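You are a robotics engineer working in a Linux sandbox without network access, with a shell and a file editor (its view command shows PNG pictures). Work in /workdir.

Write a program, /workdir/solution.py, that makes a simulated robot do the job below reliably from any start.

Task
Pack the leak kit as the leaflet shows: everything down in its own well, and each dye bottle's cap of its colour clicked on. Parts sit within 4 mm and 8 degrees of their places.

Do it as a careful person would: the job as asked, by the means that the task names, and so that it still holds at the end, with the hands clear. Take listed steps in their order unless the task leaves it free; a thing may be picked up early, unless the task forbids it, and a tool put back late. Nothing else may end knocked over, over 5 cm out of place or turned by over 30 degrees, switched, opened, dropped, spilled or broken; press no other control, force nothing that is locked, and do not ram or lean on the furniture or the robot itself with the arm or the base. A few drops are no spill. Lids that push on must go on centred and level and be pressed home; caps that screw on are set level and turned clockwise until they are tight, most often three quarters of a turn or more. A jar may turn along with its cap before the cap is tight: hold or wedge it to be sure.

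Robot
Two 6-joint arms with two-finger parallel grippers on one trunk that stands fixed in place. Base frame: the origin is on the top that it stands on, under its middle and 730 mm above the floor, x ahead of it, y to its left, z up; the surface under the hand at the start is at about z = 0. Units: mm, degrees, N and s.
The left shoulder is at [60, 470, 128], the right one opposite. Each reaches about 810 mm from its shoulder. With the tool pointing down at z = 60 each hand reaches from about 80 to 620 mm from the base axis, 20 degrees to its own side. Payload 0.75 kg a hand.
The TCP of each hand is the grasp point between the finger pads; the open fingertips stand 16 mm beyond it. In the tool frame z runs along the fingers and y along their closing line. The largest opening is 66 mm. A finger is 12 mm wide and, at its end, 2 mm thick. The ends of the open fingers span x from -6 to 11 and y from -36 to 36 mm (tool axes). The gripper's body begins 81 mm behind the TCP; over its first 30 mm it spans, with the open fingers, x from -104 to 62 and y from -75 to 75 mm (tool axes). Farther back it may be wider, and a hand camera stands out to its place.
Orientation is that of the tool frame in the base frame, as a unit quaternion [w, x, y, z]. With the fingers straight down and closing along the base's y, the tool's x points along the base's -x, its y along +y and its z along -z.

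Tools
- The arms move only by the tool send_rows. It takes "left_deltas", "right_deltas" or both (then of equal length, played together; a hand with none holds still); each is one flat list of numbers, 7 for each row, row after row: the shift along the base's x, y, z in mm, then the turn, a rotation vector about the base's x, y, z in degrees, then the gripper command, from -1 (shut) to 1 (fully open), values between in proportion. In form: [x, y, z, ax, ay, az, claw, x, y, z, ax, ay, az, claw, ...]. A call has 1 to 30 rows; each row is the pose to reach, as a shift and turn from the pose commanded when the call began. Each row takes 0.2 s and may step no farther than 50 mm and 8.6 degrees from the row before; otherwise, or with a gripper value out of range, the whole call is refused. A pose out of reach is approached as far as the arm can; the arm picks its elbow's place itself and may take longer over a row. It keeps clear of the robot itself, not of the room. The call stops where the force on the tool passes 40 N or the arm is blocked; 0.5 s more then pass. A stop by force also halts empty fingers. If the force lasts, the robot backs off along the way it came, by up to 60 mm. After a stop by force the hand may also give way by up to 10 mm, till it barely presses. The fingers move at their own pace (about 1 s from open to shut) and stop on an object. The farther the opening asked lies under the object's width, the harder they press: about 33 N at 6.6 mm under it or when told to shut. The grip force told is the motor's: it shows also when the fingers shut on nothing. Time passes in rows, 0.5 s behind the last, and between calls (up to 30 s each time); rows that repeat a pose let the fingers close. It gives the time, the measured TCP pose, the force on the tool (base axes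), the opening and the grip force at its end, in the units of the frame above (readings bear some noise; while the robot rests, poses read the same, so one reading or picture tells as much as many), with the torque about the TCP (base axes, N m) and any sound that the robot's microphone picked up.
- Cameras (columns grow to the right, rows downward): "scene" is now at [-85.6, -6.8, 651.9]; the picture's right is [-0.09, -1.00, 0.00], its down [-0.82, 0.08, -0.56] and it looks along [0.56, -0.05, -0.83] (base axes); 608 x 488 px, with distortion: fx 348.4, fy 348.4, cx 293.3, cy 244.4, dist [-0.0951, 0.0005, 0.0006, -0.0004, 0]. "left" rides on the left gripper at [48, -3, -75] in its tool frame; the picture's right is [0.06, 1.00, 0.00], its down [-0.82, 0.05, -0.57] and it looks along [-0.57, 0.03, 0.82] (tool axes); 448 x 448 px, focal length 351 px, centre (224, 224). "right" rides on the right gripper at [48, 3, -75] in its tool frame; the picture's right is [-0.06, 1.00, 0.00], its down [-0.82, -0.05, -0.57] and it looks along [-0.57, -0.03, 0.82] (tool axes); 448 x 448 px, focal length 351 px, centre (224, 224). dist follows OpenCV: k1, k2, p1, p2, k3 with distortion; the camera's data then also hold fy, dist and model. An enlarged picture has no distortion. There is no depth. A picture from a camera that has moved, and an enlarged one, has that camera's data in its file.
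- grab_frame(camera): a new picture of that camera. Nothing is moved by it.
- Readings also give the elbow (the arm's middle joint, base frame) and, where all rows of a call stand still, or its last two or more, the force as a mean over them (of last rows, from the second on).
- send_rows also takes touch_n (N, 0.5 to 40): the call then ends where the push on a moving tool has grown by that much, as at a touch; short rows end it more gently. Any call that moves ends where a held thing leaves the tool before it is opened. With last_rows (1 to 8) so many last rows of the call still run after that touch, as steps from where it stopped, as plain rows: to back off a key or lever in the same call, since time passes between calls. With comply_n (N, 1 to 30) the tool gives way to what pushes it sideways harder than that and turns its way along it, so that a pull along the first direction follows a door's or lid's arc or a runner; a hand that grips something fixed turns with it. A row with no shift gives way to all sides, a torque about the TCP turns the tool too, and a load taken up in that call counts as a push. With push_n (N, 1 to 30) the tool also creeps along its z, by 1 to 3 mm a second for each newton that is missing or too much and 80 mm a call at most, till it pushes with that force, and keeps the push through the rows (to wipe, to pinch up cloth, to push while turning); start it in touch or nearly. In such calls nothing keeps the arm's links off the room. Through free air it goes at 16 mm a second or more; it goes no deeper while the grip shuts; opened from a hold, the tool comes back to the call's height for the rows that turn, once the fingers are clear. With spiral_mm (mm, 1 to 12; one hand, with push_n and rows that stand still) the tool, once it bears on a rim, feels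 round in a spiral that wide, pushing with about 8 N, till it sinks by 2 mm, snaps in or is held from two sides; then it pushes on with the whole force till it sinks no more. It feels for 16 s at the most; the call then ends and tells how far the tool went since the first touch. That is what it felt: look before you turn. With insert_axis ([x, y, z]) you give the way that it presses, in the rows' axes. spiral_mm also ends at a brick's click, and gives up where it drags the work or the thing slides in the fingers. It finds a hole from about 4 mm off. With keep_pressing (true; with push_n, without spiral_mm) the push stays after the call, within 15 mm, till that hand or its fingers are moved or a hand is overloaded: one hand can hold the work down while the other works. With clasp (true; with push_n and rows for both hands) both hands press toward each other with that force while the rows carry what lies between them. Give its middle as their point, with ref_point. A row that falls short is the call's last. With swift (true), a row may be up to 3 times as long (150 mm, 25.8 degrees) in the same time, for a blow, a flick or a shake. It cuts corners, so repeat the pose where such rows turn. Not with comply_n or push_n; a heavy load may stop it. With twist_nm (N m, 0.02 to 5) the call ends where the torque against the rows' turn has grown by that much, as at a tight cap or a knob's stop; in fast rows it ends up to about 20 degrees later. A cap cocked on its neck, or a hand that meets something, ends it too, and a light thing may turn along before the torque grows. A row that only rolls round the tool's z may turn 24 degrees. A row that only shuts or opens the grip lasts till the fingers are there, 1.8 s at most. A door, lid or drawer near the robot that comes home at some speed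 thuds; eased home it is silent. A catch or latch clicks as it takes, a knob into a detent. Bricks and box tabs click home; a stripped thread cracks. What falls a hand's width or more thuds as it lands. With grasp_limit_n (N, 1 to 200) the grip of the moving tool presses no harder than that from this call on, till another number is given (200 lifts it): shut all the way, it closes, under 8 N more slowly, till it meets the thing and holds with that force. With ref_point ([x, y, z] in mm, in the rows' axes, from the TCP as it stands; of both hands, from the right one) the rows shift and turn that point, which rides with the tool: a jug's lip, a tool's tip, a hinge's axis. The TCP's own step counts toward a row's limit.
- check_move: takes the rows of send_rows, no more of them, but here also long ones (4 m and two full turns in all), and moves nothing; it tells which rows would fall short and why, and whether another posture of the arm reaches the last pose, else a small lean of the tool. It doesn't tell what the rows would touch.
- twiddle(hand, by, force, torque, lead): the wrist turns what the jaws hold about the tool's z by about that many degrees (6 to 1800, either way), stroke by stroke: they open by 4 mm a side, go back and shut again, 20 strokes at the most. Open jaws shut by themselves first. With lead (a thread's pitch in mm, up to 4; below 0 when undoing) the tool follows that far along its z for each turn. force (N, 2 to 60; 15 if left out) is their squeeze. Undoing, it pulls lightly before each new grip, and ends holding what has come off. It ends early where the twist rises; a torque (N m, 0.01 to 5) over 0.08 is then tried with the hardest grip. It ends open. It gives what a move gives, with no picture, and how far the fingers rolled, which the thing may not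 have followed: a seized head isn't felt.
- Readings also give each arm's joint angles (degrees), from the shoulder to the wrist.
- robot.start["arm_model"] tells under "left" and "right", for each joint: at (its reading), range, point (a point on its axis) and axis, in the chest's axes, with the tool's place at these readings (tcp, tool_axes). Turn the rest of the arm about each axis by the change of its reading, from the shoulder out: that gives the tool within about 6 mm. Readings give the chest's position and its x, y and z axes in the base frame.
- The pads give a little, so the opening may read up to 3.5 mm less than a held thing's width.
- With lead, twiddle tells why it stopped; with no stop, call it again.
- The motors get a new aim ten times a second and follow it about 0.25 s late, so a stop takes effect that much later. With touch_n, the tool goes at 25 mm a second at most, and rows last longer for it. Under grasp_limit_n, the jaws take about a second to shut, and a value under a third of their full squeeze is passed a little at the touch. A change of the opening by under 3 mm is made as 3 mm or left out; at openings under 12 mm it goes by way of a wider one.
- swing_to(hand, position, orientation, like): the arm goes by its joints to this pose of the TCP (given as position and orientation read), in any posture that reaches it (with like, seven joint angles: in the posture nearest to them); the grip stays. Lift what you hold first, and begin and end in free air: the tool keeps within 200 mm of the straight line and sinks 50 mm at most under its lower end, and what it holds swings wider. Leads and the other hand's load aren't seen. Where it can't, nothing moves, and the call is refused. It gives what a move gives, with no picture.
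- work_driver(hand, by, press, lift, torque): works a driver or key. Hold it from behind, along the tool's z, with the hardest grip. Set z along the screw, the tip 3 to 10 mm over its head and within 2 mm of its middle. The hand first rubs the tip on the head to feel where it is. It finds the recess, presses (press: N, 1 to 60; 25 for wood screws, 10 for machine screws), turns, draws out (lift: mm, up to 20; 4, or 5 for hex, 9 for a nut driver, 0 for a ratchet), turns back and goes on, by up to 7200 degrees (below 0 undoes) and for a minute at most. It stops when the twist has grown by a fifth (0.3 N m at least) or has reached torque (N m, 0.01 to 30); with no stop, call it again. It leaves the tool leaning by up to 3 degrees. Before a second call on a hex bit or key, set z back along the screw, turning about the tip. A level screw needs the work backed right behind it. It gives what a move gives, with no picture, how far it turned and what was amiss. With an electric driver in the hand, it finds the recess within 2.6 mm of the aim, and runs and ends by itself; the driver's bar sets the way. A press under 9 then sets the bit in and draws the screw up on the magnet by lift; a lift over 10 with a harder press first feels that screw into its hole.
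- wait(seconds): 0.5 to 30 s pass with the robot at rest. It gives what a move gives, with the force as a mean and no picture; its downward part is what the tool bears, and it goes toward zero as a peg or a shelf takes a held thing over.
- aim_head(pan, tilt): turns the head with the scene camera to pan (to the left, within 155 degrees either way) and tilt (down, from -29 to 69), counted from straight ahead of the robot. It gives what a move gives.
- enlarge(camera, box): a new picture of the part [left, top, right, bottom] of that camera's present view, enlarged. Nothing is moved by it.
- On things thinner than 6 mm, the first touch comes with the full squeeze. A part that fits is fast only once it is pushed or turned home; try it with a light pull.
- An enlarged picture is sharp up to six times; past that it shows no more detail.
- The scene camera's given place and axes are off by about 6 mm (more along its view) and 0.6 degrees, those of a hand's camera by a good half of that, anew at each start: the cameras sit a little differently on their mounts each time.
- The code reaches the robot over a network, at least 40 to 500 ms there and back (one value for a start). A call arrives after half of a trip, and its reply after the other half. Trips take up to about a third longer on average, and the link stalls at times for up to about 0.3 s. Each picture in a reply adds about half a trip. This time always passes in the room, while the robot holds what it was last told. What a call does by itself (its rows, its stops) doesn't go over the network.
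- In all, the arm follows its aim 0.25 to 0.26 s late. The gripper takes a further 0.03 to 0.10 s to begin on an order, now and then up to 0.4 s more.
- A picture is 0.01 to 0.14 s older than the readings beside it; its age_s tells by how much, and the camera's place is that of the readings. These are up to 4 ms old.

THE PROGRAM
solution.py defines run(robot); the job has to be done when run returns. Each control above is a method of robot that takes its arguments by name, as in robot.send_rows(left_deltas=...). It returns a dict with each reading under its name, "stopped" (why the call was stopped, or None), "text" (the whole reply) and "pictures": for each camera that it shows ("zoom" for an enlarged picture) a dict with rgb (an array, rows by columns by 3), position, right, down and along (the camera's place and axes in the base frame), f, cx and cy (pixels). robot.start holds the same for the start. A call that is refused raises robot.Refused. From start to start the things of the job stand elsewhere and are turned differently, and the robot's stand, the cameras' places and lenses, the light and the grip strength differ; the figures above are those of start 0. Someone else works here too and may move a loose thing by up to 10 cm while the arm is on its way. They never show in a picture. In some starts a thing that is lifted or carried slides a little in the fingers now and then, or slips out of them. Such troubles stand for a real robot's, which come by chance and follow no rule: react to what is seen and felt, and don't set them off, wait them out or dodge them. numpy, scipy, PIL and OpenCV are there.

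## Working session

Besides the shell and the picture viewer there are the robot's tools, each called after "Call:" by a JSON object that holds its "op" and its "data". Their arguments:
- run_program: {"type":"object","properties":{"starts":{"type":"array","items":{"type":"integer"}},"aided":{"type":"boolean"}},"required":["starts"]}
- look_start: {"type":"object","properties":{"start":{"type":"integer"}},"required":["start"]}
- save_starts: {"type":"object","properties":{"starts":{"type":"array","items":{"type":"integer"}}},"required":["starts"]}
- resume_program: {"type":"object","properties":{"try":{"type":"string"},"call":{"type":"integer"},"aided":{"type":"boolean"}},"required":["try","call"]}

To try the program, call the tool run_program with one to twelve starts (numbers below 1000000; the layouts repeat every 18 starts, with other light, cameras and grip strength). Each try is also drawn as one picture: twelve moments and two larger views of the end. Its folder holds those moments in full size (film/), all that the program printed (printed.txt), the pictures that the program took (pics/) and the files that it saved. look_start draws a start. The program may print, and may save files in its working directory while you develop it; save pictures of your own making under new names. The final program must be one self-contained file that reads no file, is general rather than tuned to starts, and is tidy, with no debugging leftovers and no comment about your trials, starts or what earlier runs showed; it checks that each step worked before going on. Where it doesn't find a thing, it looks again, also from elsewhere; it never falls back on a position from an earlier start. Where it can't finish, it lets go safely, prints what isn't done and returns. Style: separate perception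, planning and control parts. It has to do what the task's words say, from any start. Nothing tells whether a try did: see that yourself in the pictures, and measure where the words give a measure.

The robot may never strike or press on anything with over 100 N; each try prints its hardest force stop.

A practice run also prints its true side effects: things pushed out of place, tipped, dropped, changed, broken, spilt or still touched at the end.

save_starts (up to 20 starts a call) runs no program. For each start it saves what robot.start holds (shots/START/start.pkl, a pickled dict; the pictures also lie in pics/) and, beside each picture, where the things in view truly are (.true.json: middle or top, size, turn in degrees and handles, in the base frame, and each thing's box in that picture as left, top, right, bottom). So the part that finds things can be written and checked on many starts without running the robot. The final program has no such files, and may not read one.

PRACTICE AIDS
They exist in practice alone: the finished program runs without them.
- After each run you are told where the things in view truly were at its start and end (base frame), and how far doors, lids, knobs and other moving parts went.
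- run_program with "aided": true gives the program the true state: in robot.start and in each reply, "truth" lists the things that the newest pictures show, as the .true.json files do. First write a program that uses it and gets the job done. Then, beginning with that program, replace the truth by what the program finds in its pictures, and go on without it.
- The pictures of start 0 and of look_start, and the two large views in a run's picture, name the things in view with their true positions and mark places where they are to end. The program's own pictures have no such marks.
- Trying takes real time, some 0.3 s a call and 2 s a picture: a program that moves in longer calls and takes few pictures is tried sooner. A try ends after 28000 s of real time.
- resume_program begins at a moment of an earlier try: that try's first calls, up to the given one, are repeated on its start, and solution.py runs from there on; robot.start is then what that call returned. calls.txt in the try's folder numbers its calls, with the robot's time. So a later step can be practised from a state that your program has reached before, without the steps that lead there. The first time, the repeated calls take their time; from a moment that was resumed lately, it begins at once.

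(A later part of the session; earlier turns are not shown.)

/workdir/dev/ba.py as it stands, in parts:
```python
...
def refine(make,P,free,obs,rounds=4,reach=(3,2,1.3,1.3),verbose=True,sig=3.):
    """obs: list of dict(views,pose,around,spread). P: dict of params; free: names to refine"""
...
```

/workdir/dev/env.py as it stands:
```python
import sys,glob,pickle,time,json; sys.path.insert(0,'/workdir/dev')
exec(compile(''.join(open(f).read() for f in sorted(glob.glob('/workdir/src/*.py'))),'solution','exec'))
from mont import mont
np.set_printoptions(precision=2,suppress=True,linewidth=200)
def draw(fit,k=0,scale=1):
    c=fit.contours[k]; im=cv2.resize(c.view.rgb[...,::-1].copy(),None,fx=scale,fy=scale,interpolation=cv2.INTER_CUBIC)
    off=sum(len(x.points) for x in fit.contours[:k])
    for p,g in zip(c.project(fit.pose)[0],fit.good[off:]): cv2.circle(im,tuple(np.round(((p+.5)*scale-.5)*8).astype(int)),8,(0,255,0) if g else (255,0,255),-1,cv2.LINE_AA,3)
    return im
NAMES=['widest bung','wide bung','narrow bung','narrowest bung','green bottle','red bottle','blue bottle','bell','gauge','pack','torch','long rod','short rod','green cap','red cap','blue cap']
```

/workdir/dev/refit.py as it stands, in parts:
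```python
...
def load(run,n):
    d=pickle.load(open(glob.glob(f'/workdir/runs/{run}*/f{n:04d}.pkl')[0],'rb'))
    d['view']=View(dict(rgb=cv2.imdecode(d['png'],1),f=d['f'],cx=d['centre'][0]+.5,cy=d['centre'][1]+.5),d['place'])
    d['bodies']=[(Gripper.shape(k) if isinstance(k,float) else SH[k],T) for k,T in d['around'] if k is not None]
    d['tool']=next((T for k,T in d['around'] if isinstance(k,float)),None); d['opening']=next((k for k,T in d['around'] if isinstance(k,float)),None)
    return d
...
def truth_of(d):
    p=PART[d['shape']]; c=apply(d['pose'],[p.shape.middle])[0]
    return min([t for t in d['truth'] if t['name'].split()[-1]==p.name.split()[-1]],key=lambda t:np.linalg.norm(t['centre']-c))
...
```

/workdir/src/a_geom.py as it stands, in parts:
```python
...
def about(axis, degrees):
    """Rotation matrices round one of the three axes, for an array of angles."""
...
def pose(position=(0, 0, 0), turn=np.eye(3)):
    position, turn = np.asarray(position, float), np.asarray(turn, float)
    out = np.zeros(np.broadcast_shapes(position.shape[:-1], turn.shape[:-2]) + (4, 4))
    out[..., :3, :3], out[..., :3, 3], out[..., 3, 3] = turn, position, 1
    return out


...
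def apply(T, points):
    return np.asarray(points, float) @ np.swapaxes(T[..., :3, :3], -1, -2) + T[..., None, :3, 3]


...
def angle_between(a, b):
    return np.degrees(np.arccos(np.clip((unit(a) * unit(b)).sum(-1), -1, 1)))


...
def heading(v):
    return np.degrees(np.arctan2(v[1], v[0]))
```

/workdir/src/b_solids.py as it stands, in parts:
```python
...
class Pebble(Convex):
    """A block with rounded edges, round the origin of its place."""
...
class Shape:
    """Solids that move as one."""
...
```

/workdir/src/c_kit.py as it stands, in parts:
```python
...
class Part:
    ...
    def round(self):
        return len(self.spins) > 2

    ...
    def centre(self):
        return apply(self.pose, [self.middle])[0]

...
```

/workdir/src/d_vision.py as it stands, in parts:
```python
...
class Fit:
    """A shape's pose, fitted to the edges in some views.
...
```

```bash
cd /workdir && cat > dev/v.py <<'E'
from refit import *
exec(open('/workdir/dev/ba.py').read())
I=pickle.load(open('/workdir/tmp/I22.pkl','rb'))
mk=lambda P:Shape([Pebble((P['a'],P['b'],P['c']),P['r'],'carton',pose(P['c']*Z))])
obs=[];held=[]
for r,n,shape,tag,hand,reach in I:
    if shape!='pack': continue
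    d=load(r,n); t=truth_of(d); T=d['pose']
    if tag=='held': held.append((r,n,d)); continue
    if t['tilt']>1.5 or not(t['centre'][2] in(30,42)): continue
    T=pose([T[0,3],T[1,3],t['centre'][2]-18],about(2,heading(T[:3,0])))
    obs.append(dict(views=[d['view']],pose=T,around=d['bodies'],spread=[3,3,.5,.4,.4,5],n=(r,n,hand)))
print(len(obs),len(held))
P=refine(mk,dict(a=14,b=21,c=18,r=1.5),['a','b','c','r'],obs,rounds=3,reach=(2,1.3,1.3))
S=mk(dict(a=14,b=21,c=18,r=P['r'])); old=PART['pack'].shape
for name,s in(('old',old),('new',S),('fit',mk(P))):
    E=[]
    for o in obs:
        if not o['n'][2]: continue
        f=Fit(o['views'],s,o['pose'],o['around'],[3,3,3,4,4,5],3); E.append(np.r_[f.centre()[2]-apply(o['pose'],[18*Z])[0][2],angle_between(f.pose[:3,2],Z),f.quality])
    E=np.array(E); print(name,'z mean %.2f sd %.2f tilt mean %.2f max %.2f q %.2f min %.2f'%(E[:,0].mean(),E[:,0].std(),E[:,1].mean(),E[:,1].max(),E[:,2].mean(),E[:,2].min()))
for r,n,d in held:
    if d['args'][2]>5: continue
    t=truth_of(d); out=[]
    for s in(old,S):
        f=Fit([d['view']],s,d['pose'],d['bodies'],d['args'][1],4,d['pivot']); out.append('q%.2f tilt %4.1f foot %s'%(f.quality,angle_between(f.pose[:3,2],Z),(f.pose-d['pose'])[:3,3].round(1)))
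    print(r[4:],n,'true tilt',t['tilt'],'|',' | '.join(out))
E
cd dev; timeout 570 python3 v.py
```

```text
27 95
round 0 q 0.864 min 0.69 med err 0.129 max step 0.05
round 1 q 0.867 min 0.69 med err 0.080 max step 0.28
round 2 q 0.870 min 0.69 med err 0.076 max step 0.29
a=14.08 b=21.14 c=18.11 r=2.10
old z mean 1.47 sd 0.57 tilt mean 1.06 max 2.09 q 0.91 min 0.83
new z mean 1.62 sd 0.80 tilt mean 0.81 max 1.87 q 0.97 min 0.92
fit z mean 1.46 sd 0.55 tilt mean 0.65 max 1.43 q 0.98 min 0.95
start0 82 true tilt 2 | q0.89 tilt  2.1 foot [-0.  0. -0.] | q0.96 tilt  1.9 foot [0.3 0.7 1.9]
start0 84 true tilt 2 | q0.92 tilt  1.2 foot [-0.  0. -0.] | q0.90 tilt  0.9 foot [-0.8 -0.   2. ]
start0 85 true tilt 1 | q0.88 tilt  1.5 foot [-0. -0.  0.] | q0.82 tilt  1.1 foot [-0.5  0.2  1.6]
start2 91 true tilt 1 | q0.94 tilt  3.2 foot [ 0.  0. -0.] | q0.84 tilt  3.4 foot [ 0.2 -0.8  1.8]
start2 94 true tilt 2 | q0.86 tilt  4.2 foot [-0.  0. -0.] | q1.00 tilt  2.5 foot [1.4 0.  1.9]
start2 96 true tilt 1 | q0.84 tilt  2.6 foot [-0.  0. -0.] | q0.94 tilt  0.9 foot [ 1.5 -0.1  2. ]
start2 98 true tilt 2 | q0.88 tilt  0.8 foot [ 0. -0.  0.] | q1.00 tilt  1.5 foot [ 1.5 -0.1  2.2]
start2 100 true tilt 2 | q0.84 tilt  0.7 foot [ 0. -0.  0.] | q1.00 tilt  1.8 foot [ 1.5 -0.1  2.1]
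start2 101 true tilt 1 | q0.88 tilt  2.9 foot [-0.1  0.1 -0. ] | q1.00 tilt  3.5 foot [-0.4 -0.2  1. ]
start4 149 true tilt 2 | q0.85 tilt  0.8 foot [ 0.   0.1 -0. ] | q1.00 tilt  1.7 foot [ 0.6 -0.7  1.7]
start4 151 true tilt 5 | q0.81 tilt  3.3 foot [-0.1  0.  -0.1] | q1.00 tilt  5.6 foot [ 1.  -0.1  1.7]
start4 153 true tilt 5 | q0.81 tilt  3.0 foot [-0.  0. -0.] | q0.85 tilt  5.2 foot [ 1.1 -0.1  1.8]
start4 155 true tilt 5 | q0.81 tilt  3.6 foot [-0.  0. -0.] | q1.00 tilt  5.8 foot [ 1.1 -0.   1.8]
start4 156 true tilt 19 | q0.47 tilt  4.7 foot [ 0.4  0.2 -0.1] | q0.58 tilt  3.5 foot [-0.6 -0.   0.2]
start4 159 true tilt 20 | q0.82 tilt 21.0 foot [ 0.2 -0.   0.1] | q1.00 tilt 19.7 foot [0.5 0.  2.1]
start4 161 true tilt 1 | q0.96 tilt  1.6 foot [-0.  0. -0.] | q0.94 tilt  1.2 foot [-1.  -0.   1.7]
start4 163 true tilt 1 | q0.94 tilt  1.6 foot [ 0.  0. -0.] | q0.96 tilt  0.7 foot [-0.9 -0.1  1.7]
start4 165 true tilt 2 | q0.90 tilt  1.5 foot [ 0.  0. -0.] | q1.00 tilt  1.8 foot [-1.  -0.1  1.8]
start4 166 true tilt 24 | q0.46 tilt  7.6 foot [-0.2 -0.   0.1] | q0.58 tilt  5.6 foot [0.5 0.2 0.6]
start4 179 true tilt 23 | q0.93 tilt 20.5 foot [ 0.4  0.1 -0.4] | q1.00 tilt 20.8 foot [ 0.8 -0.1  0.3]
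start4 181 true tilt 1 | q0.88 tilt  1.6 foot [ 0.2  0.1 -0.1] | q1.00 tilt  1.8 foot [ 0.5 -0.1  0.7]
start4 183 true tilt 1 | q0.85 tilt  1.3 foot [ 0.1  0.1 -0. ] | q1.00 tilt  1.8 foot [ 0.5 -0.1  0.7]
start4 184 true tilt 23 | q0.51 tilt  3.2 foot [-0.1 -0.1 -0.5] | q0.94 tilt  3.2 foot [ 0.2 -0.1  0.1]
start4 187 true tilt 22 | q0.96 tilt 21.1 foot [-0.1  0.1  0.1] | q1.00 tilt 22.4 foot [-0.3 -0.   2. ]
start4 189 true tilt 22 | q0.97 tilt 21.2 foot [-0.  0.  0.] | q1.00 tilt 22.4 foot [-0.2 -0.1  1.9]
start4 191 true tilt 9 | q0.43 tilt 13.9 foot [ 0.3 -0.2  0.6] | q0.94 tilt 16.8 foot [ 0.1 -0.1  1.1]
start4 194 true tilt 4 | q0.83 tilt  1.4 foot [ 0.  -0.1 -0. ] | q1.00 tilt  1.1 foot [0.2 0.2 0.4]
start4 196 true tilt 4 | q0.88 tilt  0.9 foot [ 0. -0.  0.] | q1.00 tilt  0.7 foot [0.3 0.2 0.4]
start4 197 true tilt 20 | q0.52 tilt  3.5 foot [-0.2 -0.2 -1. ] | q0.90 tilt  3.2 foot [ 0.1 -0.1 -0.1]
start4 209 true tilt 23 | q0.93 tilt 20.9 foot [ 0.6  0.1 -0.5] | q1.00 tilt 21.3 foot [0.9 0.  0.3]
start4 211 true tilt 1 | q0.92 tilt  2.0 foot [ 0.3  0.1 -0.1] | q1.00 tilt  2.3 foot [ 0.6 -0.   0.7]
start4 213 true tilt 2 | q0.94 tilt  2.2 foot [ 0.1  0.  -0. ] | q1.00 tilt  2.5 foot [ 0.5 -0.1  0.7]
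start4 215 true tilt 2 | q0.93 tilt  2.1 foot [ 0.1  0.  -0. ] | q1.00 tilt  2.4 foot [ 0.5 -0.1  0.7]
start4 216 true tilt 21 | q0.72 tilt  6.2 foot [-0.3 -0.1  0.1] | q0.94 tilt  6.4 foot [ 0.3 -0.2  0.2]
start4 227 true tilt 24 | q0.93 tilt 22.1 foot [ 0.1  0.  -0.1] | q1.00 tilt 21.5 foot [ 0.8 -0.1  0.3]
start4 229 true tilt 1 | q0.85 tilt  1.7 foot [ 0.3  0.1 -0.1] | q1.00 tilt  2.0 foot [ 0.6 -0.1  0.6]
start4 231 true tilt 1 | q0.85 tilt  1.2 foot [ 0.1  0.1 -0. ] | q1.00 tilt  1.7 foot [ 0.6 -0.2  0.5]
start4 233 true tilt 2 | q0.84 tilt  1.7 foot [ 0.2  0.1 -0. ] | q1.00 tilt  2.1 foot [ 0.6 -0.2  0.5]
start4 234 true tilt 22 | q0.51 tilt  2.3 foot [-0.1  0.  -0.6] | q0.91 tilt  2.3 foot [ 0.2 -0.1  0.1]
start4 237 true tilt 21 | q0.95 tilt 19.6 foot [-0. -0.  0.] | q1.00 tilt 21.3 foot [-0.5  0.1  2.3]
start4 239 true tilt 24 | q0.91 tilt 22.7 foot [ 0.  0. -0.] | q1.00 tilt 24.3 foot [-0.4  0.   2.3]
start4 241 true tilt 24 | q0.91 tilt 22.5 foot [ 0. -0.  0.] | q1.00 tilt 24.2 foot [-0.4  0.   2.3]
start4 243 true tilt 24 | q0.91 tilt 22.8 foot [-0. -0. -0.] | q1.00 tilt 24.4 foot [-0.4  0.   2.3]
start4 244 true tilt 25 | q0.92 tilt 23.3 foot [-0.  0.  0.] | q1.00 tilt 24.9 foot [-0.4  0.   2.3]
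start4 251 true tilt 23 | q0.91 tilt 21.6 foot [ 0.1  0.1 -0.1] | q1.00 tilt 21.5 foot [ 0.7 -0.   0.6]
start4 253 true tilt 1 | q0.88 tilt  1.1 foot [ 0.1  0.1 -0. ] | q1.00 tilt  1.3 foot [ 0.4 -0.1  0.7]
start4 255 true tilt 1 | q0.88 tilt  0.6 foot [ 0.   0.1 -0. ] | q1.00 tilt  0.9 foot [ 0.4 -0.1  0.7]
start4 257 true tilt 1 | q0.87 tilt  0.7 foot [ 0.   0.1 -0. ] | q1.00 tilt  1.1 foot [ 0.4 -0.1  0.7]
start4 258 true tilt 2 | q0.85 tilt  1.5 foot [ 0.1  0.1 -0. ] | q1.00 tilt  1.5 foot [ 0.4 -0.2  0.7]
start7 104 true tilt 2 | q0.97 tilt  3.1 foot [-0. -0. -0.] | q1.00 tilt  2.9 foot [-0.2  0.5  1.6]
start7 106 true tilt 0 | q0.79 tilt  2.2 foot [0.  0.1 0. ] | q0.96 tilt  0.7 foot [ 1.4 -0.   1.8]
start7 108 true tilt 0 | q0.79 tilt  2.1 foot [0. 0. 0.] | q1.00 tilt  0.2 foot [ 1.3 -0.1  1.8]
start7 109 true tilt 1 | q0.87 tilt  3.1 foot [-0. -0. -0.] | q1.00 tilt  3.2 foot [-0.2 -0.1  0.9]
start10 90 true tilt 2 | q0.93 tilt  1.2 foot [ 0.  -0.1 -0. ] | q1.00 tilt  1.2 foot [-1.1  0.1  1.8]
start10 93 true tilt 3 | q0.89 tilt  1.2 foot [ 0.  -0.1 -0. ] | q0.99 tilt  2.0 foot [-1.2 -0.   1.8]
start10 95 true tilt 2 | q0.89 tilt  0.9 foot [-0. -0.  0.] | q0.96 tilt  0.9 foot [-1.1 -0.   1.7]
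start10 97 true tilt 3 | q0.90 tilt  1.7 foot [ 0. -0. -0.] | q0.99 tilt  1.9 foot [-1.2  0.   1.8]
start10 98 true tilt 3 | q0.85 tilt  3.6 foot [-0.1 -0.1  0.1] | q0.86 tilt  2.8 foot [-0.9 -0.2  1.6]
start10 100 true tilt 4 | q0.89 tilt  4.3 foot [-0. -0.  0.] | q0.99 tilt  4.1 foot [-0.9 -0.1  1.6]
start10 102 true tilt 3 | q0.91 tilt  1.3 foot [ 0. -0. -0.] | q1.00 tilt  3.2 foot [-0.9 -0.1  1.5]
start10 103 true tilt 24 | q0.50 tilt  7.0 foot [-0.5  0.1  0.3] | q0.59 tilt  4.4 foot [0.4 0.2 0.5]
start10 106 true tilt 22 | q0.84 tilt 23.1 foot [ 0.1  0.1 -0.1] | q0.96 tilt 20.7 foot [-0.5  0.4  0.4]
start10 108 true tilt 2 | q0.86 tilt  2.3 foot [ 0.1  0.1 -0. ] | q0.93 tilt  3.9 foot [-1.   0.6  0.3]
start10 110 true tilt 1 | q0.86 tilt  0.8 foot [ 0.1  0.1 -0. ] | q0.95 tilt  2.3 foot [-1.2  0.6  0.4]
start10 112 true tilt 1 | q0.87 tilt  0.9 foot [ 0.  0. -0.] | q0.96 tilt  1.8 foot [-1.1  0.6  0.4]
start10 113 true tilt 15 | q0.78 tilt 11.6 foot [-2.4  0.1  3. ] | q0.61 tilt  4.0 foot [ 0.1 -0.   0.2]
start10 116 true tilt 14 | q0.98 tilt 11.0 foot [0.2 0.  0.2] | q0.97 tilt 11.6 foot [-0.8  0.1 -0.3]
start10 118 true tilt 3 | q1.00 tilt  1.4 foot [-0.   0.1  0.1] | q0.97 tilt  1.1 foot [-0.7  0.1 -0.5]
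start10 120 true tilt 3 | q0.90 tilt  1.1 foot [0.  0.  0.1] | q0.97 tilt  0.7 foot [-0.8  0.2 -0.5]
start10 121 true tilt 19 | q0.83 tilt  6.3 foot [-0.3  0.  -0.1] | q0.00 tilt  6.1 foot [0. 0. 0.]
start10 123 true tilt 18 | q0.84 tilt  7.3 foot [-0.   0.1  0. ] | q0.96 tilt  6.9 foot [-0.3  0.1 -0.3]
start10 125 true tilt 11 | q0.63 tilt  3.1 foot [ 0.  0. -0.] | q0.76 tilt  1.6 foot [-0.3  0.2  0.8]
start10 128 true tilt 16 | q0.68 tilt  3.7 foot [-0.2 -0.  -0.1] | q0.62 tilt  4.2 foot [-0.5  0.1 -0.5]
start10 130 true tilt 2 | q0.84 tilt  2.3 foot [-0. -0.  0.] | q1.00 tilt  2.2 foot [-0.5  0.1 -0.4]
start10 133 true tilt 1 | q0.93 tilt  1.4 foot [-0.1  0.1 -0. ] | q1.00 tilt  1.3 foot [-0.1  0.3 -0.4]
start10 136 true tilt 1 | q0.95 tilt  0.6 foot [0. 0. 0.] | q1.00 tilt  0.9 foot [-0.1  0.3 -0.4]
start10 137 true tilt 0 | q0.92 tilt  0.3 foot [0. 0. 0.] | q1.00 tilt  0.2 foot [-0.2  0.7 -0.3]
start10 143 true tilt 2 | q0.90 tilt  3.6 foot [-0.  0. -0.] | q0.97 tilt  2.8 foot [ 0.3 -0.6  2. ]
start10 146 true tilt 3 | q0.90 tilt  0.5 foot [ 0.  0. -0.] | q0.90 tilt  1.1 foot [-0.8  0.   2.1]
start10 148 true tilt 2 | q0.92 tilt  0.7 foot [ 0.  0. -0.] | q0.96 tilt  1.6 foot [-0.8 -0.   2.2]
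start10 150 true tilt 2 | q0.85 tilt  0.6 foot [ 0.   0.1 -0. ] | q0.78 tilt  0.3 foot [-0.8  0.1  1.9]
start10 151 true tilt 2 | q0.94 tilt  2.1 foot [-0.1  0.1  0.1] | q0.86 tilt  1.2 foot [-0.1  0.2  1.5]
start13 148 true tilt 2 | q0.85 tilt  1.5 foot [-0. -0.  0.] | q1.00 tilt  3.1 foot [-0.2 -0.7  0.6]
start13 150 true tilt 1 | q0.89 tilt  0.6 foot [-0. -0. -0.] | q0.84 tilt  2.9 foot [-0.1 -0.9  1.2]
start13 152 true tilt 1 | q0.97 tilt  1.1 foot [-0. -0.  0.] | q0.90 tilt  3.3 foot [-0.1 -0.9  0.9]
start13 153 true tilt 1 | q0.90 tilt  1.9 foot [-0.  -0.1  0.1] | q0.94 tilt  2.1 foot [-0.2  0.5  0.7]
```

```bash
cd /workdir; ls; wc -l src/*.py dev/hooks.py; cat build.sh
```

```text
build.sh
dev
pics
runs
shots
solution.py
src
start0
tmp
    95 src/a_geom.py
   271 src/b_solids.py
   310 src/c_kit.py
   214 src/d_vision.py
   306 src/d_wsearch.py
   112 src/e_kin.py
   237 src/f_plan.py
   214 src/g_arm.py
   321 src/h_hand.py
   137 src/i_job.py
   101 dev/hooks.py
  2318 total
#!/bin/bash
# build.sh            -> clean solution.py ;  build.sh WATCHDOG_S [extra.py] -> dev build with hooks
cd /workdir; cat src/*.py > solution.py
if [ -n "$1" ]; then cat dev/hooks.py >> solution.py; echo "_WATCH=$1" >> solution.py; [ -n "$2" ] && cat "$2" >> solution.py; fi
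python3 -c "import runpy; runpy.run_path('/workdir/solution.py')" && echo built $(wc -l < solution.py)
```

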